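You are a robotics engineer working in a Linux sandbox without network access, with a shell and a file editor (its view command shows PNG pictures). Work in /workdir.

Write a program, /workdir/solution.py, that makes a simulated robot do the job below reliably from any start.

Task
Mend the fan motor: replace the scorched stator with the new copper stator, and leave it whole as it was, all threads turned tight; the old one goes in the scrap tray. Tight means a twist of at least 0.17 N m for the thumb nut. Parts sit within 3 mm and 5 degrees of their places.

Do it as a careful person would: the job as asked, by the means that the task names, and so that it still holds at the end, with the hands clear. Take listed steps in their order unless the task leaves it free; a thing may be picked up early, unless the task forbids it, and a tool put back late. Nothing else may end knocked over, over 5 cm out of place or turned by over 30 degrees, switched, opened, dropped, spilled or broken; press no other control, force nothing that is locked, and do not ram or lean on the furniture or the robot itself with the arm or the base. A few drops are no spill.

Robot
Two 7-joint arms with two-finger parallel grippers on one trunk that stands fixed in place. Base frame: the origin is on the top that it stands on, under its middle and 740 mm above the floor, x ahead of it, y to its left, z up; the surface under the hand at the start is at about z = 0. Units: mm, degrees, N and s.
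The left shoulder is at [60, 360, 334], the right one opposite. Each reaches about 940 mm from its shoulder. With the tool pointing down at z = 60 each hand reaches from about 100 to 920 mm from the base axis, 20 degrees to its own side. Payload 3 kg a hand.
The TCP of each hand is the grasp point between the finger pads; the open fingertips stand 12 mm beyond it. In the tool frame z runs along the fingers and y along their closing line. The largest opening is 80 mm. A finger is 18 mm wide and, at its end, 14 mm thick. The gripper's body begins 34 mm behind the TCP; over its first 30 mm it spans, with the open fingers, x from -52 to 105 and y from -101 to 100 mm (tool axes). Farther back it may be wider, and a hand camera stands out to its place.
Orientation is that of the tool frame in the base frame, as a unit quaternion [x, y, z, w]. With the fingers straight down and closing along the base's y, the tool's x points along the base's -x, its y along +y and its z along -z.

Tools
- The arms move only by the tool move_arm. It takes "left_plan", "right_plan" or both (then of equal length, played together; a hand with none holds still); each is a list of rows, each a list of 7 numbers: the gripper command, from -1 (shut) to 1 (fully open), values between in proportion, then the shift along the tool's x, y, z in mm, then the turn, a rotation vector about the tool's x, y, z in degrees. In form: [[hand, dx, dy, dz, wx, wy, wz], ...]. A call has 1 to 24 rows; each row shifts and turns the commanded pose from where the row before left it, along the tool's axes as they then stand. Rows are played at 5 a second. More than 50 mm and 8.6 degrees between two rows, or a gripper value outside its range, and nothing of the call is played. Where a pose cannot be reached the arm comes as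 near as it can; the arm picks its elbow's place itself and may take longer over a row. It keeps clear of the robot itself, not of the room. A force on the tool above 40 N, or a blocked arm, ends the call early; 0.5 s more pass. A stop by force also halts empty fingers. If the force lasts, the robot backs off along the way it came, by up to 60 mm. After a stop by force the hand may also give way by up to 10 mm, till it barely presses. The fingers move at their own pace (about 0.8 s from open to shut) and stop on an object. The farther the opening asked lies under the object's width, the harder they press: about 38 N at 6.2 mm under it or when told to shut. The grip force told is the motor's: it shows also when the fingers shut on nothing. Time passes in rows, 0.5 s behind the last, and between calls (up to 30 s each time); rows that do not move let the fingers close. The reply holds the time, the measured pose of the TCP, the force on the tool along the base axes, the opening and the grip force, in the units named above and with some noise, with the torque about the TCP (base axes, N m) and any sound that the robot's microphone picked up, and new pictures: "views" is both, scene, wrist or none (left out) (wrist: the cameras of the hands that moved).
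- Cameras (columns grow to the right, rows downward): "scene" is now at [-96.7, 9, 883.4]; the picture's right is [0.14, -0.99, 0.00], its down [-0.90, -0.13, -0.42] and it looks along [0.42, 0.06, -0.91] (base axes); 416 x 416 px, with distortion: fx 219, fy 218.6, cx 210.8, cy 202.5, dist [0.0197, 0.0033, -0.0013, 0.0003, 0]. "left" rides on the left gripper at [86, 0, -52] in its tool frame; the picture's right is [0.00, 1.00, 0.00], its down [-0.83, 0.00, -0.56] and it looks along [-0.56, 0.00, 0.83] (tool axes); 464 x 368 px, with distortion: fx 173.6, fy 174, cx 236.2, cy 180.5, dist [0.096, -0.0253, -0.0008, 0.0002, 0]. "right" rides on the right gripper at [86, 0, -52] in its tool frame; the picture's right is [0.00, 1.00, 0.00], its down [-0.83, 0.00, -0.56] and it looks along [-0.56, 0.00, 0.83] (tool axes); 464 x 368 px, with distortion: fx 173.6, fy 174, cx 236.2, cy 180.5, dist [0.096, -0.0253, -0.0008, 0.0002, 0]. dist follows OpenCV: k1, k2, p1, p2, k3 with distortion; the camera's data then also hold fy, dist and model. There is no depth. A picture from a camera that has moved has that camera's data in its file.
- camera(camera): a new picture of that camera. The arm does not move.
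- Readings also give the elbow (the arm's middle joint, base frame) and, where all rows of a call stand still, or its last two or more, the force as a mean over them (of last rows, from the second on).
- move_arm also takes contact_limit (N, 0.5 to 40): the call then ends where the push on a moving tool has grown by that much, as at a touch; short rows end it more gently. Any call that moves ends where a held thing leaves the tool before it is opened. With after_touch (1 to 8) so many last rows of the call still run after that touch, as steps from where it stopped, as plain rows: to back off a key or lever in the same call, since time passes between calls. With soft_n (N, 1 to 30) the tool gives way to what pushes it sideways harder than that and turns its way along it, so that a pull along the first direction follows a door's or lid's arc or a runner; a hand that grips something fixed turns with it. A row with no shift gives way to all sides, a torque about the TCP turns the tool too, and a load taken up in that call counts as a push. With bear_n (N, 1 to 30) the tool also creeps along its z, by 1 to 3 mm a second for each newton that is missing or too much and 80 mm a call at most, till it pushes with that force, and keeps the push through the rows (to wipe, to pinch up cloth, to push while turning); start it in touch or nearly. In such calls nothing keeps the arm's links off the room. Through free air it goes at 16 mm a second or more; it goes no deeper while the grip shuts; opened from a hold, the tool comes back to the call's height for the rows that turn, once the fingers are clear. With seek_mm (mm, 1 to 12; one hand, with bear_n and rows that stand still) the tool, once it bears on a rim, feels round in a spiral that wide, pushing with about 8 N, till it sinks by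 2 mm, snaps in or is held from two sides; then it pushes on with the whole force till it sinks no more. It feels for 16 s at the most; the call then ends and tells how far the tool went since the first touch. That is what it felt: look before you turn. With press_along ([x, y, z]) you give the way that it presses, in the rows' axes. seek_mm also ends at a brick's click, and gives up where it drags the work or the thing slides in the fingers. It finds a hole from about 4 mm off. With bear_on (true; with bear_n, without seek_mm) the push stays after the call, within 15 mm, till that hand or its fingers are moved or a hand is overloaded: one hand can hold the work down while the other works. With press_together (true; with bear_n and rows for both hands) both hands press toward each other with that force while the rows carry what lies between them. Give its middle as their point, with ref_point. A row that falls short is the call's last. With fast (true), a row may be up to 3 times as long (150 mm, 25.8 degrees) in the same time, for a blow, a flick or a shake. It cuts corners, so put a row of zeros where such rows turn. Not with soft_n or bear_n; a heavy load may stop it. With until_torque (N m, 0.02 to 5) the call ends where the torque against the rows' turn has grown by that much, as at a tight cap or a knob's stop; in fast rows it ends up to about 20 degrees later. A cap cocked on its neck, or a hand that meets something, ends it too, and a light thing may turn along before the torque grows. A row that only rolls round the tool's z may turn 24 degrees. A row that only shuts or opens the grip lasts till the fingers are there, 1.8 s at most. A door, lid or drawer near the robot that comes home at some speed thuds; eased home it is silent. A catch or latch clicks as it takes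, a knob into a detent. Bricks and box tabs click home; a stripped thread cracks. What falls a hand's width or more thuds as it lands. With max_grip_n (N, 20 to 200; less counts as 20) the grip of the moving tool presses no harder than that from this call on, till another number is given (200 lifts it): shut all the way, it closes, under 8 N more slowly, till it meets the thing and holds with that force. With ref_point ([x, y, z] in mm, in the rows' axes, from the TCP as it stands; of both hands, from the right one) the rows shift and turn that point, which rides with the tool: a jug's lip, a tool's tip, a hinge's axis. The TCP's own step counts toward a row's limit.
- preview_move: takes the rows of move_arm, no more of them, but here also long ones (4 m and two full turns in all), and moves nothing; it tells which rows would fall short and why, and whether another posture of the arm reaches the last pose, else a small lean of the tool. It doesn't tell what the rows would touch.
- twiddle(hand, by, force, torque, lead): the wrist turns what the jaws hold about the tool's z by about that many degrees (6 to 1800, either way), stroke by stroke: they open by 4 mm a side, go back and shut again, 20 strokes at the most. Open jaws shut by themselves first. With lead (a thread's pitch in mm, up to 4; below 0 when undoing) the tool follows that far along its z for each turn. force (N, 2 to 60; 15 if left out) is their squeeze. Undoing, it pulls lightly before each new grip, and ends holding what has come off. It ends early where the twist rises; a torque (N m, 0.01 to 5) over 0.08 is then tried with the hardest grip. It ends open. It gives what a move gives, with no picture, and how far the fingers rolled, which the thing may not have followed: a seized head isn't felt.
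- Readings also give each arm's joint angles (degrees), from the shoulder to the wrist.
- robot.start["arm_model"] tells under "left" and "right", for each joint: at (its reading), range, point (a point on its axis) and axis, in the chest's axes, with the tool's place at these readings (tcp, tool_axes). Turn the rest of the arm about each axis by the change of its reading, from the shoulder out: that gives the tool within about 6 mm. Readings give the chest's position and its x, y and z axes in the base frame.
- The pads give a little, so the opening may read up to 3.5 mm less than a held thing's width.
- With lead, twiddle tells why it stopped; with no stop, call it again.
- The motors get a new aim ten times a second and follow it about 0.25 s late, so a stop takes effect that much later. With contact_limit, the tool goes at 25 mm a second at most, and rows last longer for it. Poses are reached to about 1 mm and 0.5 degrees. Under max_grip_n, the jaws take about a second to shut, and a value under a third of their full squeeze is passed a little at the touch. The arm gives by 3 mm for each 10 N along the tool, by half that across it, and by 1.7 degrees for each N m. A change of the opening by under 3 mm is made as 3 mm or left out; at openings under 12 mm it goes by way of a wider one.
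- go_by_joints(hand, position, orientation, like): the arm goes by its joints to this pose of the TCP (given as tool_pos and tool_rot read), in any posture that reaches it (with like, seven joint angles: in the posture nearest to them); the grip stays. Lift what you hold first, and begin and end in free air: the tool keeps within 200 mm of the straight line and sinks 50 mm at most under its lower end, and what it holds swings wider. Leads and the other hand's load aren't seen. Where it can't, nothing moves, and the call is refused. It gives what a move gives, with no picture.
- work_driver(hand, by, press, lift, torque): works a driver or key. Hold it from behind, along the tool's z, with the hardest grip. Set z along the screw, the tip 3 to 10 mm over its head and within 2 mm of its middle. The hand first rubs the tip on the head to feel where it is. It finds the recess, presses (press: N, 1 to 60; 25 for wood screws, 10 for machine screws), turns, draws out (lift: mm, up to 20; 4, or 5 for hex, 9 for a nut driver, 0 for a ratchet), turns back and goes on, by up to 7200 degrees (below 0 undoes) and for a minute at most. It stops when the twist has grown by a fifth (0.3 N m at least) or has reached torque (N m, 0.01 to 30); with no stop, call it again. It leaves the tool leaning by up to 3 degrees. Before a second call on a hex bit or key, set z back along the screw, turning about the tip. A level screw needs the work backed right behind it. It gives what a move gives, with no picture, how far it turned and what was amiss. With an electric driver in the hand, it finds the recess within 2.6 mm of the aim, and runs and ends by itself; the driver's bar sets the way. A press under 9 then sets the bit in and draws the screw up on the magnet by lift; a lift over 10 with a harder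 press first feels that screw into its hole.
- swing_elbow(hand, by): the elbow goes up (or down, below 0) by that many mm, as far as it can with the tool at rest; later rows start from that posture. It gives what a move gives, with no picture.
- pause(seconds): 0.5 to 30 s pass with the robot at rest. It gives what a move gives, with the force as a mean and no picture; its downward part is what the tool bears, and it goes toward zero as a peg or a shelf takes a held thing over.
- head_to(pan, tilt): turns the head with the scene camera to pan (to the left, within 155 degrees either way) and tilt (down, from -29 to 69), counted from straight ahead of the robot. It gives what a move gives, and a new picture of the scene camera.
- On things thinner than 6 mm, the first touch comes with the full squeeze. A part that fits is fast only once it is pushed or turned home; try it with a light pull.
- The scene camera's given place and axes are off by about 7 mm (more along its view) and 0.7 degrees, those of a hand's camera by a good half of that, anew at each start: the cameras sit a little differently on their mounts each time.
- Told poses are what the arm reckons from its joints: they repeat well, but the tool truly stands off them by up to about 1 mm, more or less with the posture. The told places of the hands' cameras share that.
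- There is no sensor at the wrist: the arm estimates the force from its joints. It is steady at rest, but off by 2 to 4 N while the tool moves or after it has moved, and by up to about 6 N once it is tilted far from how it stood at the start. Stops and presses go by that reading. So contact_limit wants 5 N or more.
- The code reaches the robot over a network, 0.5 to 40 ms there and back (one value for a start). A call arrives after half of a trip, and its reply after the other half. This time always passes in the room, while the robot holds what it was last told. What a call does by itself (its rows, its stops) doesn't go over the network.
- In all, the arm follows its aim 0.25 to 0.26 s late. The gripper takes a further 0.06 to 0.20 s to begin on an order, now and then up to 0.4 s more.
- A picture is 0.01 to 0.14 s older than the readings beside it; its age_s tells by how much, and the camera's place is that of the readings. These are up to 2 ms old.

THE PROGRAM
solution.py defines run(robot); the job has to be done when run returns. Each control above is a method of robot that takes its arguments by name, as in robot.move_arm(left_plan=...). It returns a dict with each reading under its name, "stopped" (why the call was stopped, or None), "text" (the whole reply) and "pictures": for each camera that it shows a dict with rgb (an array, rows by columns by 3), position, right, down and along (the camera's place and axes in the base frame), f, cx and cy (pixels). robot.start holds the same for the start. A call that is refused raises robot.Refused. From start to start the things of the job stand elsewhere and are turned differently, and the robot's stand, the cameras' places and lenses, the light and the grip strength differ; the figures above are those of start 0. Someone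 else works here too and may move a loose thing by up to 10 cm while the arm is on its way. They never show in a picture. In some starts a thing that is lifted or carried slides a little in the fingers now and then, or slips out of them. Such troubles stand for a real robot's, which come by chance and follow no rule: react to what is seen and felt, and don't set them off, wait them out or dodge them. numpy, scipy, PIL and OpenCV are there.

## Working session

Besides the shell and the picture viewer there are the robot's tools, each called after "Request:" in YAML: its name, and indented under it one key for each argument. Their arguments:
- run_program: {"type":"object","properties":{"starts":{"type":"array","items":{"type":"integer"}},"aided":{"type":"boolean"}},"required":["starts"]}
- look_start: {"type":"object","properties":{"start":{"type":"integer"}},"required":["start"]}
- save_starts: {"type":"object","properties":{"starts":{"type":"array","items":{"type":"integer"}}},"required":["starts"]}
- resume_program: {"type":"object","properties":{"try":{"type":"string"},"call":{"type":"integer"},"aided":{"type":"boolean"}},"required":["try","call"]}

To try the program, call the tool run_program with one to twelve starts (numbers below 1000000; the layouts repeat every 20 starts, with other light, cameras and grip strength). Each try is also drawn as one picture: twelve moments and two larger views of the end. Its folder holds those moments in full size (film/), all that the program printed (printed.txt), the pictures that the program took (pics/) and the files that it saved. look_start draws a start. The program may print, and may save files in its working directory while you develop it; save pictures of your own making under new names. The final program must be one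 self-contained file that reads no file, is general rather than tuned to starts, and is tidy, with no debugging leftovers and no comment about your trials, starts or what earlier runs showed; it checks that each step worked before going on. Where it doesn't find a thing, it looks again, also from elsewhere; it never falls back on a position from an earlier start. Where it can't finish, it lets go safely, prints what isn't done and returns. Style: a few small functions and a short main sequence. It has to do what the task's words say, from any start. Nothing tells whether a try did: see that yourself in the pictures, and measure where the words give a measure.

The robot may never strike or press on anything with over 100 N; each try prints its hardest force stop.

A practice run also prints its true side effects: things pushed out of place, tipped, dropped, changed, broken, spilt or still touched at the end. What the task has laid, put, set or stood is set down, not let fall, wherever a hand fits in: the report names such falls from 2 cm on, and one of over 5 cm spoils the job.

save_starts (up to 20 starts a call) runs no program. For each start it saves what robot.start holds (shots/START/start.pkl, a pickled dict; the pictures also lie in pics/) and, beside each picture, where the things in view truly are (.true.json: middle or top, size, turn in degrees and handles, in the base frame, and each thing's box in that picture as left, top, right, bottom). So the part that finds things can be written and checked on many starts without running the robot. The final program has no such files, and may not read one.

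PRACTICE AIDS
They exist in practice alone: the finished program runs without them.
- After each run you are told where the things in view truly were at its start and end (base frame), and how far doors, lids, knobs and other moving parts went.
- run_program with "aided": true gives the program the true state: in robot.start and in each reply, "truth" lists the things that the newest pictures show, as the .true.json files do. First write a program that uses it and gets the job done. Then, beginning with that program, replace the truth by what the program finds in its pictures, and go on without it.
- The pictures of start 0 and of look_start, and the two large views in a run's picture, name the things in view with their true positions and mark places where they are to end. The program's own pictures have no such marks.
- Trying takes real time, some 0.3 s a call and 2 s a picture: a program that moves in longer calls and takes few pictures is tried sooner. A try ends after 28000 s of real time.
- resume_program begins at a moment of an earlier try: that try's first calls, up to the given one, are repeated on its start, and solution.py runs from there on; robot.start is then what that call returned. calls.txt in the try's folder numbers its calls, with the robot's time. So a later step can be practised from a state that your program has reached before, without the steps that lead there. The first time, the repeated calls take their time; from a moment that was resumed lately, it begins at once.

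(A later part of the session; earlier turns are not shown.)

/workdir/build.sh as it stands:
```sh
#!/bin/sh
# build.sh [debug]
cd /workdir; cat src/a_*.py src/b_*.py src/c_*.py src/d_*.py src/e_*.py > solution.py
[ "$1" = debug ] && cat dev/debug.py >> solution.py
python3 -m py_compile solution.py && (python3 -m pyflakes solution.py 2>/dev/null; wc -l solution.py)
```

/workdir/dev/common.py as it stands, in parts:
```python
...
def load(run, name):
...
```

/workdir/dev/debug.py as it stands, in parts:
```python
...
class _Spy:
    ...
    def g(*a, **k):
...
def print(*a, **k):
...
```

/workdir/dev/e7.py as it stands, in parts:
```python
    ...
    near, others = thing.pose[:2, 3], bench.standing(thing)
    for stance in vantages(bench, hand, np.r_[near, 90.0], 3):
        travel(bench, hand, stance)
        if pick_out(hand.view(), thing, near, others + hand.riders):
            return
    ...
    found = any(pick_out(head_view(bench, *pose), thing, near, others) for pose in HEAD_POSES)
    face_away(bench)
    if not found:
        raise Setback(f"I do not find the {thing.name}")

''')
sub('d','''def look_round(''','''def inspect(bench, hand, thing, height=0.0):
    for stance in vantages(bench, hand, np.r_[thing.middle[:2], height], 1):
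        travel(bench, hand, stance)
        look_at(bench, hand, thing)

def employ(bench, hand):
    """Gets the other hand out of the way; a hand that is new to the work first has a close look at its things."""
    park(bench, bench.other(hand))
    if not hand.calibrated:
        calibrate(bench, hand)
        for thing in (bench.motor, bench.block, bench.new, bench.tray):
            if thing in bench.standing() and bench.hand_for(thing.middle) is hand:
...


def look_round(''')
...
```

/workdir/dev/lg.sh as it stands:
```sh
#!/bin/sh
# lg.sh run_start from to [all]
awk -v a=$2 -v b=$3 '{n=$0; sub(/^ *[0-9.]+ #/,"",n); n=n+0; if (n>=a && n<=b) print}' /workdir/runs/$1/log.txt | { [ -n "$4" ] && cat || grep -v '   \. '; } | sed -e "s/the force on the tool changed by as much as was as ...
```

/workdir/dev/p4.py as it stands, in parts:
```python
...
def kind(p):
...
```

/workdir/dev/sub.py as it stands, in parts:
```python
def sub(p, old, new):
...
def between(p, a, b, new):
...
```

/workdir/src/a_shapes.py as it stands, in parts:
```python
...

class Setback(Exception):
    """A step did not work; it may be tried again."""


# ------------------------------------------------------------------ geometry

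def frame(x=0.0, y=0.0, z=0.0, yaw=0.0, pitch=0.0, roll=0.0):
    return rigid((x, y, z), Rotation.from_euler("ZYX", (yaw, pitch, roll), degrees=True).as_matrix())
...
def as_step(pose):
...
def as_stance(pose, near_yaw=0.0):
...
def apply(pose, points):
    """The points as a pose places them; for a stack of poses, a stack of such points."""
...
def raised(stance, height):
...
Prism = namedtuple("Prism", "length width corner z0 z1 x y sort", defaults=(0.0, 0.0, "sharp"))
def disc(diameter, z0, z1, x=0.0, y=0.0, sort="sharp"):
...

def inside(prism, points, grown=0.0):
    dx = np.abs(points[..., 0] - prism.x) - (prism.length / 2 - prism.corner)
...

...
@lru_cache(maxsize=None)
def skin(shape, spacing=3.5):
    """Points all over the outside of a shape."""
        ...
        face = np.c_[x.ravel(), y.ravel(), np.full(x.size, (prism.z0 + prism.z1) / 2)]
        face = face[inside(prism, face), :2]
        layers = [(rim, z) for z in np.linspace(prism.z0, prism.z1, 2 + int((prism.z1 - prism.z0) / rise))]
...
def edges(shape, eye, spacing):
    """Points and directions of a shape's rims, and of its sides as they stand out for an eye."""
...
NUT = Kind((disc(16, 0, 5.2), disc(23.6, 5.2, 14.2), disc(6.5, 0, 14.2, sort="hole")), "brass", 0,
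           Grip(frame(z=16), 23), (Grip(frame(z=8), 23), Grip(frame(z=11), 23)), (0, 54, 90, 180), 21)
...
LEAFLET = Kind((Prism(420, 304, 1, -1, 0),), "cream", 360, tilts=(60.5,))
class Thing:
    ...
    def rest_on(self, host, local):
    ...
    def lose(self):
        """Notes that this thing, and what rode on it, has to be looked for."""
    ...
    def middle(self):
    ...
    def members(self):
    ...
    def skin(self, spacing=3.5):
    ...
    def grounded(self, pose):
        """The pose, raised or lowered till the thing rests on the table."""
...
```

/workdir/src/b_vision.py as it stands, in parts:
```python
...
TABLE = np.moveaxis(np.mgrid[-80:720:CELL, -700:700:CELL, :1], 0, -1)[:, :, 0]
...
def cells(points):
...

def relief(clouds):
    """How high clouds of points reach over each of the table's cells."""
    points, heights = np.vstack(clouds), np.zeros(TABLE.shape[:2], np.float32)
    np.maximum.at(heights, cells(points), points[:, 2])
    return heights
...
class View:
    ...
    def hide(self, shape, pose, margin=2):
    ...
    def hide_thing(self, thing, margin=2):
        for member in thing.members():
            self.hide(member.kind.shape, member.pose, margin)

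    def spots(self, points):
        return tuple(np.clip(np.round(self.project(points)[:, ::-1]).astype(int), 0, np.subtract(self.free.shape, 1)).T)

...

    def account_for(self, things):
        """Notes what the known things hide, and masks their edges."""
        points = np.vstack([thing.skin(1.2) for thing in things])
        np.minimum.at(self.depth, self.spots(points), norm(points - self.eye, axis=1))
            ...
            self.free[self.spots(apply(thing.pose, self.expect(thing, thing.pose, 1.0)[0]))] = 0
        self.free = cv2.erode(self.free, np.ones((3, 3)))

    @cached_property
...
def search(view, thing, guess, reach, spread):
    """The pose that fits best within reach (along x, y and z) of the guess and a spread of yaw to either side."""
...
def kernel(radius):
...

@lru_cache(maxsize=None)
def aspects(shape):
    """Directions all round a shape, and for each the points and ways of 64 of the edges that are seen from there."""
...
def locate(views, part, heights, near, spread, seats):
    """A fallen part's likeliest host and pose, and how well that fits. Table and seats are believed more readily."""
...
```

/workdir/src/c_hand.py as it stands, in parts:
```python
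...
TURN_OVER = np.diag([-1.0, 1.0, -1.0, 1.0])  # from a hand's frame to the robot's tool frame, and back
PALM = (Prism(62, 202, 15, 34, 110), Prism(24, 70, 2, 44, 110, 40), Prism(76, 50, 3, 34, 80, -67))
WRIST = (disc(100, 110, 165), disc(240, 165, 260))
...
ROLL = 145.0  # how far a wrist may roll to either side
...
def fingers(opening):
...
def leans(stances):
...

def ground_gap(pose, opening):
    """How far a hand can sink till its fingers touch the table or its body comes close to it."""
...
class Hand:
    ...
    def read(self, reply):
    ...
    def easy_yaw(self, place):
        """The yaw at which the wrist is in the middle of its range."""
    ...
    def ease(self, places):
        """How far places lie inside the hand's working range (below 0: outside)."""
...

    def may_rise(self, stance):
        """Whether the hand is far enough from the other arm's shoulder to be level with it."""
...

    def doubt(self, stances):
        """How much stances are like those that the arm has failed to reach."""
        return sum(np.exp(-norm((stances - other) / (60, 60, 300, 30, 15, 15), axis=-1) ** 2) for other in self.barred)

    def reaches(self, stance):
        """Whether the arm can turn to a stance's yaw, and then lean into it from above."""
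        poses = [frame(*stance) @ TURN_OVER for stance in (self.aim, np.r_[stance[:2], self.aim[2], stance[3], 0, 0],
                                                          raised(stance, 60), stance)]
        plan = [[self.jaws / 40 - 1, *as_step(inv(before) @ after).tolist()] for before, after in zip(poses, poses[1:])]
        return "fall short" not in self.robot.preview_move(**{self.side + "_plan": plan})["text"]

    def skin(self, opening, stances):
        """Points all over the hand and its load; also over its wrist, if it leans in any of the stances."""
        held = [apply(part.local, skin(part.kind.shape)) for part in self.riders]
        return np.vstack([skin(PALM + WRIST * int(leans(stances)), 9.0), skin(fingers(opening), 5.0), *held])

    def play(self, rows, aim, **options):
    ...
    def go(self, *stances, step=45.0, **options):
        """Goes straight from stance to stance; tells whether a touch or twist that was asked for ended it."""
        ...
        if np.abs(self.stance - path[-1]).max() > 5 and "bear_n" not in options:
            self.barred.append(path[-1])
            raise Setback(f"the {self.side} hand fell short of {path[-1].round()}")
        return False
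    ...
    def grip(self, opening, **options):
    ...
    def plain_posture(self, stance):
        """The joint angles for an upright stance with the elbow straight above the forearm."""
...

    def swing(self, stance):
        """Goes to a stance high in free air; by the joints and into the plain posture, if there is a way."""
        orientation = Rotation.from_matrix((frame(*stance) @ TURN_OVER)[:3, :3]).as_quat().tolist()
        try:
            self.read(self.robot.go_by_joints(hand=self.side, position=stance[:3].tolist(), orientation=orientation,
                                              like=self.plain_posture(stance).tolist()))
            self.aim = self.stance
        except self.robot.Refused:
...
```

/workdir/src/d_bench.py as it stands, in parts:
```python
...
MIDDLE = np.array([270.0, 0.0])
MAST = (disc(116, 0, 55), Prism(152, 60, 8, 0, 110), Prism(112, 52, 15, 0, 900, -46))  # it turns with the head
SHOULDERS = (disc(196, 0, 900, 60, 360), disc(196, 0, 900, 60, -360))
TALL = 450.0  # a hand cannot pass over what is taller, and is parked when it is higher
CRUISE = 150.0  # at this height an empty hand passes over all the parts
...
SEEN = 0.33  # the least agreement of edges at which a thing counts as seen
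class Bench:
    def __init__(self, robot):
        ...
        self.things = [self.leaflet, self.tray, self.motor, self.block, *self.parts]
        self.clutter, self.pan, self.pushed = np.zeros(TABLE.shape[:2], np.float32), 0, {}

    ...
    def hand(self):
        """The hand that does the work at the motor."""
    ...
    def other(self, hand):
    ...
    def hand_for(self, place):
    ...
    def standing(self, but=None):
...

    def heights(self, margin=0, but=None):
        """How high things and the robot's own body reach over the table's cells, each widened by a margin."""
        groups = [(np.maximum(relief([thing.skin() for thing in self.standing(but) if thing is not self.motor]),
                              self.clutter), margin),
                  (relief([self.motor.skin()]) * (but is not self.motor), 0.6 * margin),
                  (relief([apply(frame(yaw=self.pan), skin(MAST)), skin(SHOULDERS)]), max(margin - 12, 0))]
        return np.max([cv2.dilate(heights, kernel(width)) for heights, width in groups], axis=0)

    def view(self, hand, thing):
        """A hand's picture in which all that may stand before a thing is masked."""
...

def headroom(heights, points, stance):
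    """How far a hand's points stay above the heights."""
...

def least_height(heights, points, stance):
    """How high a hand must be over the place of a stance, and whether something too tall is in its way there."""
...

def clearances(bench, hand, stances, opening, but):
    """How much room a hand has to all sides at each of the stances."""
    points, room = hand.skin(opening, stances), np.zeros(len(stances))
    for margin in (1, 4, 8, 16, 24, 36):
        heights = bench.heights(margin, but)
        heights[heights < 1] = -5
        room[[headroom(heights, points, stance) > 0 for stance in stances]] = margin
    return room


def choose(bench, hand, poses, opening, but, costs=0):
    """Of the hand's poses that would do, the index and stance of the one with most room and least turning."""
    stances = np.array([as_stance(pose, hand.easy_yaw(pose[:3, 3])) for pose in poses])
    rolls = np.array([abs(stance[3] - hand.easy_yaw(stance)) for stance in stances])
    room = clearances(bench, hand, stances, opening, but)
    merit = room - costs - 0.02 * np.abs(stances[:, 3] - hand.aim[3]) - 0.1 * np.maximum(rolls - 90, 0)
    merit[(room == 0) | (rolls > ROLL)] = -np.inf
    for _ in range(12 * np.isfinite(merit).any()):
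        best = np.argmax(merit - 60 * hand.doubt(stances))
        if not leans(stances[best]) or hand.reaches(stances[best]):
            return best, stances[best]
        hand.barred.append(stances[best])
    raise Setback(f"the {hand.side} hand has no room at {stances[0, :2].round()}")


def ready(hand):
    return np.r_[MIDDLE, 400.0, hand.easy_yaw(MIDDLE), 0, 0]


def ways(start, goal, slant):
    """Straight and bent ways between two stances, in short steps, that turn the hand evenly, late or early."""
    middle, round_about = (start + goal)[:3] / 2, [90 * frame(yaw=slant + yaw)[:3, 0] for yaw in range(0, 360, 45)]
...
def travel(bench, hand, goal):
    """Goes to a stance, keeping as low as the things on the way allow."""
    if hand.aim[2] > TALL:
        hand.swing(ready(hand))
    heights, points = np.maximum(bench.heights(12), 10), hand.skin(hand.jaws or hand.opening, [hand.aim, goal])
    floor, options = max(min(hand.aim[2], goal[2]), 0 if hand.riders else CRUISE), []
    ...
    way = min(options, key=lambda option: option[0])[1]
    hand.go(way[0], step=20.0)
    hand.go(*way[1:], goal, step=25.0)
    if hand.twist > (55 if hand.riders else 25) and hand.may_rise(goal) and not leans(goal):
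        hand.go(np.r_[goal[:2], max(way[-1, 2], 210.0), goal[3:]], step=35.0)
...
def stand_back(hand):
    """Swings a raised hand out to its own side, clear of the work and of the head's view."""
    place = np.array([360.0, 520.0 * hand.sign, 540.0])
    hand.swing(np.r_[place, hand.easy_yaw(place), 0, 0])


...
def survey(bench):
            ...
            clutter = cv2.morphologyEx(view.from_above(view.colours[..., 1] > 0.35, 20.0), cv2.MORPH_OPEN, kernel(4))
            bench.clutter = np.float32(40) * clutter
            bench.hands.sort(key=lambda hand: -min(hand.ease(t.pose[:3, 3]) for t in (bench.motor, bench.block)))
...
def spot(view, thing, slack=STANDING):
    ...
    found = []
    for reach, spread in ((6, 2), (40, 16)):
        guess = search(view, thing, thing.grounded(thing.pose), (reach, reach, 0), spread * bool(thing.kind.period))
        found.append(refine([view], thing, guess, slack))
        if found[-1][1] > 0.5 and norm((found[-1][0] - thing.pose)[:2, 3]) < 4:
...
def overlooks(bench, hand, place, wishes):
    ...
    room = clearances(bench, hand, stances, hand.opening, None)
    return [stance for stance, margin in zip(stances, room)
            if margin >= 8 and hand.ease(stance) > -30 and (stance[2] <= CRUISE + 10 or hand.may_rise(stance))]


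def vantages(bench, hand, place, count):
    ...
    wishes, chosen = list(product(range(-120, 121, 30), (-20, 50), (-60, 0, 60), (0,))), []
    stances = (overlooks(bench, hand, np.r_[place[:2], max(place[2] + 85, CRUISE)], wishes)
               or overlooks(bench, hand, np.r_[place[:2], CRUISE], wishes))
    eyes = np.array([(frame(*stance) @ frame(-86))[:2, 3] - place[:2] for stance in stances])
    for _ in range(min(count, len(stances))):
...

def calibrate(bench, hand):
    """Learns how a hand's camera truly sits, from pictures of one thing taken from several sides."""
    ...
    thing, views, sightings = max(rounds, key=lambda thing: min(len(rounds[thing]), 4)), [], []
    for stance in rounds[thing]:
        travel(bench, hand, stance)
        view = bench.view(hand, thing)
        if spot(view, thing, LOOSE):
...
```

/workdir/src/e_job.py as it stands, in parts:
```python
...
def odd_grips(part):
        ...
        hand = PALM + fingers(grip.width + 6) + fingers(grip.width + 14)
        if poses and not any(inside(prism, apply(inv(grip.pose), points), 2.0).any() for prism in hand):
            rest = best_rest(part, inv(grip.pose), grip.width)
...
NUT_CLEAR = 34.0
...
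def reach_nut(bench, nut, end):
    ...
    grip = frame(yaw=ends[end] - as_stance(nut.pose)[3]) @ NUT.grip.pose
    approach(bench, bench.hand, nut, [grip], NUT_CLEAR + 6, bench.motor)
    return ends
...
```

```bash
cd /workdir && W=200 dev/lg.sh 030_start11 203 226 all | head -40; grep -c "cannot get at the thumb" runs/030_*/log.txt;  W=200 dev/lg.sh 030_start8 0 2000 | grep -B3 "cannot get at the thumb"
```

```text
 301.6 #203 r move 1 [300.4 59.6 145.8 -12.2 0.1 -0.0] o 39.9 F [-0.9 -0.5 0.2] Tz 0.01 q [32 8 27 140 -7 32 77] 
 303.8 #204 r move 9 cl [301.0 59.4 119.1 -12.2 0.1 0.1] o 39.9 F [1.0 1.1 2.2] Tz 0.07 q [33 12 25 140 -11 28 80] ["stopped in row 9: TOUCH
 304.8 #205 r move 3 cl [301.0 59.5 119.1 -12.2 0.0 0.2] o 39.9 F [-0.9 -0.2 1.8] Tz 0.06 q [33 12 25 140 -11 28 80] ["stopped in row 2: TOUCH
 305.5 #206 r move 1 pic [300.9 59.7 119.2 -12.2 -0.4 -0.1] o 39.9 F [-0.6 0.2 0.9] Tz 0.02 q [33 12 25 140 -12 28 81] 
 305.5 #206 spot motor True [0.63] [ 311.6 106.2 0.2 -103. ] err [1.6 1.2 0.2] yaw 0.0 tilt 0
 307.6 #207 r move 7 cl [300.4 59.6 149.2 -12.2 -0.4 -0.1] o 39.9 F [-0.1 0.3 1.3] Tz -0.05 q [32 8 27 140 -7 32 78] 
 308.4 #208 r move 1 [300.4 59.7 150.5 -12.2 -0.4 -0.1] o 39.9 F [0.2 -1.4 1.0] Tz -0.08 q [32 7 27 140 -7 32 77] 
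 309.5 #209 r move 3 [300.4 59.5 160.8 -12.2 -0.4 -0.1] o 39.9 F [0.1 0.4 -0.2] Tz -0.08 q [32 6 27 140 -6 34 76] 
 310.4 #210 r move 2 [300.4 58.9 210.6 -12.2 0.0 0.1] o 39.9 F [0.4 1.1 1.7] Tz -0.07 q [31 0 28 139 0 41 71] 
 311.8 #211 r go_b 0 {'hand': 'right'} [300.5 59.2 210.4 -12.2 0.1 -0.0] o 39.9 F [0.1 0.8 1.9] Tz -0.09 q [31 0 28 139 0 41 71] 
 312.7 #212 r move 2 [301.3 59.7 159.8 -12.2 0.1 -0.0] o 39.9 F [-0.2 1.5 1.8] Tz -0.03 q [31 6 27 140 -5 33 76] 
 313.4 #213 r move 1 pic [301.2 59.6 160.1 -12.2 0.1 0.1] o 39.9 F [-0.4 0.8 1.8] Tz -0.04 q [31 6 27 140 -5 33 76] 
 313.4 #213 spot motor True [0.65] [ 311.1 106.1 0.3 -103. ] err [1.1 1.1 0.3] yaw 0.0 tilt 0
 314.3 #214 r move 1 [300.6 59.2 145.0 -12.2 0.1 -0.0] o 39.9 F [-0.1 0.8 0.9] Tz 0.03 q [32 8 27 140 -7 31 77] 
 316.6 #215 r move 9 cl [300.5 59.5 119.5 -12.2 0.1 0.1] o 39.9 F [0.0 0.2 2.0] Tz -0.04 q [33 12 25 140 -11 28 80] ["stopped in row 8: TOUCH
 317.5 #216 r move 3 cl [300.6 59.8 119.5 -12.2 0.1 0.1] o 39.9 F [0.3 -0.6 1.8] Tz -0.08 q [33 12 25 140 -11 28 80] ["stopped in row 2: TOUCH
 318.2 #217 r move 1 pic [300.6 59.8 119.5 -12.2 0.1 0.1] o 39.9 F [0.2 -0.5 1.6] Tz -0.08 q [33 12 25 140 -11 28 80] 
 318.2 #217 spot motor True [0.63] [ 311.8 106. 0.1 -102.9] err [1.7 1. 0.1] yaw 0.1 tilt 0
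 320.3 #218 r move 7 cl [300.3 59.2 149.2 -12.2 0.1 0.1] o 39.9 F [0.7 0.8 0.5] Tz -0.05 q [32 8 27 140 -6 32 77] 
 320.3 #218 PRINT Trying again: I cannot get at the thumb nut.
 320.3 #218 range [-12. 223.]
 321.3 #219 r move 1 [300.5 59.0 150.1 -12.2 0.1 -0.0] o 39.9 F [-0.5 0.4 0.6] Tz -0.04 q [32 7 27 140 -6 32 77] 
 322.4 #220 r move 3 [300.4 58.5 160.4 -12.7 -0.4 -0.2] o 39.9 F [0.1 1.0 0.4] Tz -0.14 q [32 6 27 140 -5 34 77] 
 323.3 #221 r move 2 [300.3 59.1 210.0 -12.7 -0.4 -0.2] o 39.9 F [-0.1 0.3 -0.1] Tz 0.09 q [31 0 28 139 0 41 73] 
 324.7 #222 r go_b 0 {'hand': 'right'} [300.4 59.1 209.6 -12.7 -0.4 -0.2] o 39.9 F [-0.1 0.2 0.4] Tz 0.09 q [31 0 28 139 0 41 73] 
 325.6 #223 r move 2 [301.4 59.6 160.4 -12.2 0.1 -0.0] o 39.9 F [-1.0 0.9 1.2] Tz -0.01 q [32 6 27 140 -5 34 76] 
 326.3 #224 r move 1 pic [301.2 59.5 160.6 -12.2 0.1 0.1] o 39.9 F [-1.0 1.0 1.3] Tz -0.01 q [31 6 27 140 -5 34 76] 
 326.3 #224 spot motor True [0.65] [ 311.3 106.1 0.2 -102.9] err [1.3 1.1 0.2] yaw 0.1 tilt 0
 327.2 #225 r move 1 [300.1 59.6 145.6 -12.2 0.1 -0.0] o 39.9 F [0.7 0.4 1.5] Tz -0.03 q [32 8 27 140 -7 31 77] 
 329.4 #226 r move 9 cl [300.7 59.7 119.0 -12.2 0.1 0.1] o 39.9 F [1.3 1.3 1.5] Tz -0.11 q [33 12 25 140 -11 28 80] ["stopped in row 9: TOUCH
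runs/030_start0/log.txt:0
runs/030_start10/log.txt:1
runs/030_start11/log.txt:1
runs/030_start12/log.txt:0
runs/030_start16/log.txt:0
runs/030_start19/log.txt:1
runs/030_start6/log.txt:0
runs/030_start8/log.txt:2
 335.6 #206 locate thumb nut 4 70 None [239.4 19.5 -0.7 25.6 -0.0 0.0] fit 0.83 err [ 0.4 -0.5 -0.7] yaw 0.0 tilt 0
 371.8 #218 locate thumb nut 8 25 None [239.6 19.7 -0.6 92.6 -0.0 0.0] fit 0.85 err [ 0.6 -0.3 -0.6] yaw 0.0 tilt 0
 371.8 #218 FOUND thumb nut None [51.0 64.0 6.0] tilt 0 fit 0.85 err [ 0.6 -0.3 -0.6] yaw 0.0 tilt 0
 371.8 #218 PRINT Trying again: I cannot get at the thumb nut.
--
 434.4 #236 locate thumb nut 4 70 None [239.8 20.0 -1.2 -158.9 -0.0 -0.0] fit 0.83 err [ 0.8 -0. -1.2] yaw 0.0 tilt 0
 434.4 #236 locate thumb nut 4 25 None [239.8 19.9 -1.3 111.8 -0.0 0.0] fit 0.83 err [ 0.8 -0.1 -1.3] yaw 0.0 tilt 0
 434.4 #236 FOUND thumb nut None [50.0 65.0 5.0] tilt 0 fit 0.83 err [ 0.8 -0.1 -1.3] yaw 0.0 tilt 0
 434.4 #236 PRINT Trying again: I cannot get at the thumb nut.
```

```bash
cd /workdir && cat > dev/off.py <<'E'
import pickle, sys, time
for f in ('a_shapes', 'b_vision', 'c_hand', 'd_bench', 'e_job'): exec(compile(open(f'/workdir/src/{f}.py').read(), f, 'exec'))
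np.set_printoptions(suppress=True, precision=1, linewidth=200)
class Fake:
    class Refused(Exception): pass
    def __init__(s, n): s.start = pickle.load(open(f'/workdir/shots/{n}/start.pkl', 'rb'))
    def preview_move(s, **k): return {'text': ''}
def from_truth(n):
    import json
    t = {t['name']: t for t in json.load(open(f'/workdir/shots/{n}/pics/000_scene.true.json'))['things'] if 'centre' in t}
    b = Bench(Fake(n))
    for th, name in ((b.motor, 'motor base'), (b.block, 'rotor block'), (b.new, 'copper stator'), (b.tray, 'scrap tray')):
        th.local = frame(*t[name]['centre'][:2], 0, t[name]['yaw']) if name in t else frame(300, -600)
    b.leaflet.local = frame(900, 0); b.pan = -45
    return b
E
cat > dev/t40.py <<'E'
exec(open('/workdir/dev/off.py').read())
b = from_truth(8); nut = b.nuts[0]; nut.rest_on(None, frame(239.6, 19.7, -0.6))
print('astray', astray(b, nut))
t=time.time(); opts = list(odd_grips(nut)); print(len(opts), time.time()-t)
print(sorted({(round(as_stance(g.pose)[4]), ) for g, p, c in opts}))
st = np.array([as_stance(p, b.hand.easy_yaw(p[:3,3])) for g, p, c in opts])
room = clearances(b, b.hand, st, 37, nut); print(np.unique(room, return_counts=True))
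E
python3 dev/t40.py; dev/lg.sh 030_start8 218 260 | grep -v spot | cut -c1-150
```

```text
astray True
3216 0.7507178783416748
[(-25,), (-20,), (-15,), (-10,), (-5,), (0,), (5,), (10,), (15,), (20,), (25,), (30,), (35,), (40,), (45,), (50,)]
(array([0., 1.]), array([3215,    1]))
 371.8 #218 locate thumb nut 8 25 None [239.6 19.7 -0.6 92.6 -0.0 0.0] fit 0.85 err [ 0.6 -0.3 -0.6] yaw 0.0 tilt 0
 371.8 #218 FOUND thumb nut None [51.0 64.0 6.0] tilt 0 fit 0.85 err [ 0.6 -0.3 -0.6] yaw 0.0 tilt 0
 371.8 #218 PRINT Trying again: I cannot get at the thumb nut.
 413.3 #224 LOST thumb nut at [50.0 65.0 -1.0]
 434.4 #236 locate thumb nut 4 70 None [239.8 20.0 -1.2 -158.9 -0.0 -0.0] fit 0.83 err [ 0.8 -0. -1.2] yaw 0.0 tilt 0
 434.4 #236 locate thumb nut 4 25 None [239.8 19.9 -1.3 111.8 -0.0 0.0] fit 0.83 err [ 0.8 -0.1 -1.3] yaw 0.0 tilt 0
 434.4 #236 FOUND thumb nut None [50.0 65.0 5.0] tilt 0 fit 0.83 err [ 0.8 -0.1 -1.3] yaw 0.0 tilt 0
 434.4 #236 PRINT Trying again: I cannot get at the thumb nut.
 476.0 #242 LOST thumb nut at [50.0 65.0 -2.0]
 495.2 #254 locate thumb nut 4 70 None [239.9 19.9 -0.9 -52.7 0.0 0.0] fit 0.87 err [ 0.9 -0.1 -0.9] yaw 0.0 tilt 0
 495.2 #254 locate thumb nut 4 25 None [239.8 19.9 -0.9 -52.9 0.0 0.0] fit 0.86 err [ 0.8 -0.1 -0.9] yaw 0.0 tilt 0
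 495.2 #254 FOUND thumb nut None [50.0 65.0 5.0] tilt 0 fit 0.86 err [ 0.8 -0.1 -0.9] yaw 0.0 tilt 0
```

```bash
cd /workdir && dev/lg.sh 030_start16 637 760 | grep -v spot | cut -c1-150; W=150 dev/lg.sh 030_start16 690 712 all | grep -A3 -B6 grip | head -30
```

```text
1285.9 #637 INJECT rotor
1294.1 #643 PRINT Trying again: the rotor slipped out of the fingers.
1311.1 #656 LOST rotor at [-36.0 1.0 115.0]
1330.2 #668 locate rotor 4 70 None [301.5 223.9 10.1 -74.3 0.0 78.0] fit 0.41 err [-1.4 -1.1 -0.9] yaw 0.0 tilt 79
1368.2 #681 locate rotor 8 25 None [301.5 224.0 10.3 -74.0 0.0 78.0] fit 0.41 err [-1.3 -1.3 -0.7] yaw 0.0 tilt 79
1368.2 #681 FOUND rotor None [-192.0 43.0 21.0] tilt 78 fit 0.41 err [-1.3 -1.3 -0.7] yaw 0.0 tilt 79
1368.2 #681 LOST collar at [-36.0 1.0 174.0]
1418.7 #694 locate collar 4 70 None [363.5 -140.6 0.9 -60.4 -0.0 0.0] fit 0.55 err [ 121.5 -348.6 -17.1] yaw 0.0 tilt 79
1460.7 #710 locate collar 8 25 None [364.3 -141.1 -0.3 0.1 -0.0 -0.0] fit 0.44 err [ 122.3 -349.1 -18.3] yaw 0.0 tilt 79
1509.2 #723 locate collar 4 70 None [366.2 -137.0 13.1 81.5 53.7 166.7] fit 0.57 err [ 124.7 -349. -12.8] yaw 0.0 tilt 79
1547.2 #736 locate collar 8 25 None [366.6 -143.2 5.2 -153.0 -20.1 27.2] fit 0.50 -
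1547.2 #736 FOUND collar None [122.0 -149.0 9.0] tilt 33 fit 0.50 -
1589.7 #746 PRINT Trying again: the fingers did not close on the rotor.
1595.0 #749 LOST rotor at [-164.0 86.0 10.0]
```

```bash
cd /workdir && cp -r src src_v030 && cat > dev/ed1.py <<'E'
exec(open('/workdir/dev/sub.py').read())
# ---- shapes
sub('a', '''class Setback(Exception):
    """A step did not work; it may be tried again."""
''', '''class Setback(Exception):
    """A step did not work; it may be tried again."""


class OutOfReach(Setback):
    """An arm fell short of where it was to go."""
''')
between('a', 'def inside(prism', '@lru_cache(maxsize=None)\ndef skin', '''def outside(prism, points):
    """How far points lie outside a prism (below 0: inside)."""
    dx = np.maximum(np.abs(points[..., 0] - prism.x) - (prism.length / 2 - prism.corner), 0)
    dy = np.maximum(np.abs(points[..., 1] - prism.y) - (prism.width / 2 - prism.corner), 0)
    dz = np.abs(points[..., 2] - (prism.z0 + prism.z1) / 2) - (prism.z1 - prism.z0) / 2
    return np.maximum(np.sqrt(dx * dx + dy * dy) - prism.corner, dz)


def gaps(shape, points):
    return np.min([outside(prism, points) for prism in shape], axis=0)


def filled(shape, points):
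    solid = np.zeros(points.shape[:-1], bool)
    for prism in shape:
        solid = solid & (outside(prism, points) > 0.2) if prism.sort == "hole" else solid | (outside(prism, points) < -0.2)
    return solid


''')
sub('a', 'face = face[inside(prism, face), :2]', 'face = face[outside(prism, face) < 0, :2]')
# ---- vision
sub('b', '''    def account_for(self, things):
        """Notes what the known things hide, and masks their edges."""
''', '''    def account_for(self, things, sought):
        """Notes what the known things hide, and masks their edges; all of those that might pass for what is sought."""
''')
sub('b', '''        self.free = cv2.erode(self.free, np.ones((3, 3)))
''', '''            for member in thing.members():
                if member.kind is LEAFLET or member.kind.colour == sought.kind.colour:
                    self.hide(member.kind.shape, member.pose, 1)
        self.free = cv2.erode(self.free, np.ones((3, 3)))
''')
# ---- hand
between('c', '    def may_rise', '    def doubt', '')
between('c', '    def reaches', '    def skin', '''    def reaches(self, stance):
        """Whether the arm, once above a stance and turned to its yaw, can get down into it."""
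        above = np.r_[stance[:2], max(self.aim[2], 150.0), stance[3], 0, 0]
        poses = [frame(*stance) @ TURN_OVER for stance in (self.aim, above, raised(stance, 50), stance)]
        plan = [[self.jaws / 40 - 1, *as_step(inv(before) @ after).tolist()] for before, after in zip(poses, poses[1:])]
        text = self.robot.preview_move(**{self.side + "_plan": plan})["text"]
        return "fall short" not in text or "fall short: row 1 (" in text

''')
sub('c', '''    def skin(self, opening, stances):
        """Points all over the hand and its load; also over its wrist, if it leans in any of the stances."""
        held = [apply(part.local, skin(part.kind.shape)) for part in self.riders]
        return np.vstack([skin(PALM + WRIST * int(leans(stances)), 9.0), skin(fingers(opening), 5.0), *held])
''', '''    def skin(self, opening, stances):
        """Points all over the hand and its load."""
        held = [apply(part.local, skin(part.kind.shape)) for part in self.riders]
        return np.vstack([skin(body(stances), 9.0), skin(fingers(opening), 5.0), *held])
''')
sub('c', '''def ground_gap(pose''', '''def body(stances):
    """The hand behind its fingers; with the wrist, if it leans in any of the stances."""
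    return PALM + WRIST if leans(stances) else PALM


def ground_gap(pose''')
sub('c', '''            self.barred.append(path[-1])
            raise Setback(f"the''', '''            self.barred.append(path[-1])
            raise OutOfReach(f"the''')
sub('c', '''    def swing(self, stance):
        """Goes to a stance high in free air; by the joints and into the plain posture, if there is a way."""
        orientation = Rotation.from_matrix((frame(*stance) @ TURN_OVER)[:3, :3]).as_quat().tolist()
        try:
            self.read(self.robot.go_by_joints(hand=self.side, position=stance[:3].tolist(), orientation=orientation,
                                              like=self.plain_posture(stance).tolist()))
''', '''    def swing(self, stance, shoulder=0.0):
        """Goes to a stance high in free air: by the joints into the plain posture, or with the shoulder turned."""
        orientation = Rotation.from_matrix((frame(*stance) @ TURN_OVER)[:3, :3]).as_quat().tolist()
        like = self.plain_posture(stance) + (shoulder, 0, -shoulder, 0, 0, 0, 0)
        try:
            self.read(self.robot.go_by_joints(hand=self.side, position=stance[:3].tolist(), orientation=orientation,
                                              like=like.tolist()))
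''')
# ---- bench
sub('d', 'SHOULDERS = (disc(196, 0, 900, 60, 360), disc(196, 0, 900, 60, -360))', 'SHOULDERS = (disc(200, 0, 460, 60, 360), disc(200, 0, 460, 60, -360))')
sub('d', 'Prism(112, 52, 15, 0, 900, -46))', 'Prism(112, 52, 15, 0, 460, -46))')
sub('d', '''    def heights(self, margin=0, but=None):
        """How high things and the robot's own body reach over the table's cells, each widened by a margin."""
        groups = [(np.maximum(relief([thing.skin() for thing in self.standing(but) if thing is not self.motor]),
                              self.clutter), margin),
                  (relief([self.motor.skin()]) * (but is not self.motor), 0.6 * margin),
                  (relief([apply(frame(yaw=self.pan), skin(MAST)), skin(SHOULDERS)]), max(margin - 12, 0))]
        return np.max([cv2.dilate(heights, kernel(width)) for heights, width in groups], axis=0)
''', '''    def clouds(self, but=None):
        """Points all over the things and the robot's own body, each lot with how well its place is known."""
        return [(self.clutter, 1.0), (apply(frame(yaw=self.pan), skin(MAST)), 8.0), (skin(SHOULDERS), 8.0),
                *((thing.skin(), 1.5 if thing is self.motor else 1.0) for thing in self.standing(but))]

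    def heights(self, margin=0, but=None):
        """How high all that reaches over the table's cells, widened by a margin."""
        return np.max([cv2.dilate(relief(points), kernel(margin / trust)) for points, trust in self.clouds(but)], axis=0)
''')
sub('d', 'self.clutter, self.pan, self.pushed = np.zeros(TABLE.shape[:2], np.float32), 0, {}', 'self.clutter, self.pan, self.pushed = np.zeros((0, 3)), 0, {}')
sub('d', 'bench.clutter = np.float32(40) * clutter', 'bench.clutter = np.vstack([TABLE[clutter > 0] + (0, 0, z) for z in (10, 25, 40)])')
sub('b', '''def relief(clouds):
    """How high clouds of points reach over each of the table's cells."""
    points, heights = np.vstack(clouds), np.zeros(TABLE.shape[:2], np.float32)
''', '''def relief(points):
    """How high points reach over each of the table's cells."""
    heights = np.zeros(TABLE.shape[:2], np.float32)
''')
between('d', 'def headroom', 'def least_height', '')
between('d', 'def clearances', 'def ready', '''def clearances(bench, hand, stances, opening, but):
    """How much room a hand has to all sides at each of the stances, and on its last way there."""
    points = np.vstack([np.c_[points, np.full(len(points), trust)] for points, trust in bench.clouds(but)])
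    points = points[norm(points[:, :3] - np.mean(stances, axis=0)[:3], axis=1) < 330]
    room = []
    for stance in stances:
        shape = [prism._replace(z1=prism.z1 + 25) for prism in fingers(opening) + body(stance)]
        local = apply(inv(frame(*stance)), points[:, :3])
        near = (local[:, 2] > -45) & (norm(local[:, :2], axis=1) < np.minimum(100 + 8 * np.abs(local[:, 2] + 10), 150))
        room.append(np.min(gaps(shape, local[near]) * points[near, 3], initial=36))
    return np.maximum(room, 0)


def choose(bench, hand, poses, opening, but, costs=0):
    """Of the hand's poses that would do, the index and stance of the one with most room and least turning."""
    stances = np.array([as_stance(pose, hand.easy_yaw(pose[:3, 3])) for pose in poses])
    rolls = np.array([abs(stance[3] - hand.easy_yaw(stance)) for stance in stances])
    room = clearances(bench, hand, stances, opening, but)
    merit = -120 / (room + 1) - costs - 0.02 * np.abs(stances[:, 3] - hand.aim[3]) - 0.1 * np.maximum(rolls - 90, 0)
    merit[(room < 2.5) | (rolls > ROLL)] = -np.inf
    merit -= 60 * hand.doubt(stances)
    for _ in range(min(np.isfinite(merit).sum(), 60)):
        best = np.argmax(merit)
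        if hand.reaches(stances[best]):
            return best, stances[best]
        merit -= 30 * kinship(stances, stances[best])
        merit[best] = -np.inf
    raise Setback(f"the {hand.side} hand has no room at {stances[0, :2].round()}")


''')
sub('c', '''        return sum(np.exp(-norm((stances - other) / (60, 60, 300, 30, 15, 15), axis=-1) ** 2) for other in self.barred)''', '''        return sum(kinship(stances, other) for other in self.barred)''')
sub('c', '''def body(stances):''', '''def kinship(stances, other):
    return np.exp(-norm((stances - other) / (60, 60, 300, 30, 15, 15), axis=-1) ** 2)


def body(stances):''')
sub('d', '''    if hand.aim[2] > TALL:
        hand.swing(ready(hand))
    heights, points''', '''    heights, points''')
sub('d', '''    hand.go(way[0], step=20.0)
''', '''    if way[0, 2] > hand.aim[2] + 2:
        hand.go(way[0], step=20.0)
''')
sub('d', ' and hand.may_rise(goal) and not leans(goal):', ' and not leans(goal):')
sub('d', '''    """Swings a raised hand out to its own side, clear of the work and of the head's view."""
    place = np.array([360.0, 520.0 * hand.sign, 540.0])
    hand.swing(np.r_[place, hand.easy_yaw(place), 0, 0])
''', '''    """Swings a raised hand up and out to its own side, with the shoulder's narrow side towards the work."""
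    place = np.array([468.0, 469.0 * hand.sign, 744.0])
    hand.swing(np.r_[place, hand.easy_yaw(place), 0, 0], shoulder=75.0)
''')
sub('d', '''    for reach, spread in ((6, 2), (40, 16)):
        guess = search(view, thing, thing.grounded(thing.pose), (reach, reach, 0), spread * bool(thing.kind.period))
''', '''    for reach, spread in ((6, 2), (40, 1600 / thing.radius)):
        guess = search(view, thing, thing.grounded(thing.pose), (reach, reach, 0), min(spread, thing.kind.period / 2))
''')
sub('d', '''    return [stance for stance, margin in zip(stances, room)
            if margin >= 8 and hand.ease(stance) > -30 and (stance[2] <= CRUISE + 10 or hand.may_rise(stance))]
''', '''    return [stance for stance, margin in zip(stances, room) if margin >= 20 and hand.ease(stance) > -20]
''')
sub('d', '''    stances = (overlooks(bench, hand, np.r_[place[:2], max(place[2] + 85, CRUISE)], wishes)
               or overlooks(bench, hand, np.r_[place[:2], CRUISE], wishes))
''', '''    stances = overlooks(bench, hand, np.r_[place[:2], np.clip(place[2] + 85, CRUISE, 190)], wishes)
''')
sub('d', '''def calibrate(bench, hand):''', '''def tour(bench, hand, stances):
    """Brings a hand to one stance after the other, or as near as it gets."""
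    for stance in stances:
        with suppress(OutOfReach):
            travel(bench, hand, stance)
        yield stance


def calibrate(bench, hand):''')
sub('d', '''    for stance in rounds[thing]:
        travel(bench, hand, stance)
''', '''    for _ in tour(bench, hand, rounds[thing]):
''')
sub('d', '''    for stance in vantages(bench, hand, np.r_[near, 90.0], 3):
        travel(bench, hand, stance)
''', '''    for _ in tour(bench, hand, vantages(bench, hand, np.r_[near, 90.0], 3)):
''')
sub('d', '''    face_away(bench)
    if not found:''', '''    face_away(bench)
    hand.swing(ready(hand))
    if not found:''')
sub('d', '''    for stance in vantages(bench, hand, np.r_[thing.middle[:2], height], 1):
        travel(bench, hand, stance)
''', '''    for _ in tour(bench, hand, vantages(bench, hand, np.r_[thing.middle[:2], height], 1)):
''')
sub('d', '''    park(bench, bench.other(hand))
''', '''    park(bench, bench.other(hand))
    if hand.aim[2] > TALL:
        hand.swing(ready(hand))
''')
between('d', 'def look_round', None, '''def look_round(bench, place, sought):
    """Pictures of a place from several sides, with all that is known accounted for."""
    hand, views = employ(bench, bench.hand_for(place)), []
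    for _ in tour(bench, hand, vantages(bench, hand, place, 4)):
        views.append(hand.view())
        views[-1].account_for(bench.standing(), sought)
    return views


def find(bench, part):
    """Looks for a lost part, first about its last place and then all over the table, and closely where it may be."""
    last, seats = part.middle, bench.seats(part)
    places = sorted(product((110, 280, 450), range(-340, 341, 170), (20,)), key=lambda place: norm(last - place))
    for place in (*[bench.rotor.middle] * (part is bench.collar), last, *np.array(places, float)):
        views, host, local, surety = [], None, None, -1.0
        for spread in (70, 25):
            if not views or norm((part.middle - place)[:2]) > 30:
                views += look_round(bench, part.middle if views else place, part)
            if len(views) > 1:
                near = (place if local is None else part.middle)[:2]
                host, local, fit = locate(views, part, cv2.erode(bench.heights(), np.ones((2, 2))), near, spread, seats)
                part.local = host.pose @ local if host else local
                surety = fit - (SEEN if host or part.kind.colour == "grey" else 0.5)
            if surety < -0.08:
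                break
        if surety > 0:
            part.lost = False
            return part.rest_on(host, local)
    part.local = frame(*last)
    raise Setback(f"I do not find the {part.name}")
''')
# ---- job
sub('e', 'not any(inside(prism, apply(inv(grip.pose), points), 2.0).any() for prism in hand):', 'gaps(hand, apply(inv(grip.pose), points)).min() > 2:')
sub('e', 'approach(bench, bench.hand, nut, [grip], NUT_CLEAR + 6, bench.motor)', 'approach(bench, bench.hand, nut, [grip], NUT_CLEAR, bench.motor)')
E
python3 dev/ed1.py && ./build.sh && cat > dev/t41.py <<'E'
exec(open('/workdir/dev/off.py').read())
from multiprocessing import Pool
b = from_truth(8); b.motor.local = frame(330, 30, 0, -90); b.new.local = frame(600,-600); b.tray.local = frame(300,-600); b.block.local = frame(600, 600)
nut = b.nuts[0]
state, tilt = sys.argv[1], float(sys.argv[2])
if state != 'all':
    for p in (b.bracket, b.nuts[1], b.rotor): p.lose()
pts = b.motor.skin(1.5)
def cell(xy):
    x, y = xy
    pose = nut.grounded(b.motor.pose @ frame(x, y) @ frame(yaw=20, roll=tilt) @ frame(0, 0, -7))
    for z in (0, 15.5):
        nut.rest_on(None, frame(z=z + 0.3) @ pose)
        if gaps(NUT.shape[:2], apply(inv(nut.pose), pts)).min() > 0: break
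    else: return '  #'
    if not astray(b, nut): return '  .'
    opts = list(odd_grips(nut))
    st = np.array([as_stance(p, b.hand.easy_yaw(p[:3,3])) for g, p, c in opts])
    return '%3d' % clearances(b, b.hand, st, 37, nut).max()
nut.rest_on(None, frame(900, 900)); pts = b.motor.skin(1.5)
xs, ys = range(0, 101, 10), range(90, -1, -10)
t = time.time()
with Pool(4) as p: r = p.map(cell, [(x, y) for y in ys for x in xs], 1)
for k, y in enumerate(ys): print('%3d' % y, ''.join(r[k * len(xs):(k + 1) * len(xs)]))
print(time.time() - t)
E
nproc; OMP_NUM_THREADS=1 OPENBLAS_NUM_THREADS=1 python3 dev/t41.py all 0
```

```text
1527 solution.py
2
 90   .  .  .  .  .  .  .  .  .  .  .
 80  35 35 35 35 35  .  .  .  .  .  .
 70  21 21 21 21 22 25 29 36  .  .  .
 60  11 11 11 10 10 15 19 26 32 36  .
 50  10 10  9 10 10 11 15 20 23 29 36
 40   #  #  #  #  #  8 12 14 13 24 36
 30   0  0  0  0  0  0  8 11  6 19 33
 20   0  0  0  0  0  0  5 10  1 15 29
 10   0  0  0  0  0  0  #  9  0 14 28
  0   0  0  0  0  0  0  #  9  0 12 26
212.51674008369446
```

```bash
cd /workdir && python3 - <<'E'
s=open('dev/t41.py').read()
s=s.replace("for z in (0, 15.5):","for z in ((15.5,) if abs(x) < 62 and abs(y) < 46 else (0,)):").replace("xs, ys = range(0, 101, 10), range(90, -1, -10)","xs, ys = (0, 30, 47, 58, 76), (60, 42, 32, 22)").replace("Pool(4)","Pool(2)")
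open('dev/t41.py','w').write(s)
E
export OMP_NUM_THREADS=1 OPENBLAS_NUM_THREADS=1; for t in 0 180 90 54; do echo tilt $t; python3 dev/t41.py all $t; done
```

```text
tilt 0
 60  11 10 13 18 30
 42   #  #  8 11 13
 32   #  #  5  8  2
 22   #  #  0  5  0
41.867969036102295
tilt 180
 60   0  0  1 10 19
 42   #  #  3  7  0
 32   #  #  3  3  0
 22   #  #  0  3  0
26.62680435180664
tilt 90
 60   1  1  2  2  2
 42   #  #  0  0  0
 32   #  #  0  0  0
 22   #  #  0  0  0
15.347193717956543
tilt 54
 60   3  3  3  3  4
 42   #  #  0  6  0
 32   #  #  0  0  0
 22   #  #  0  0  0
16.65930438041687
```

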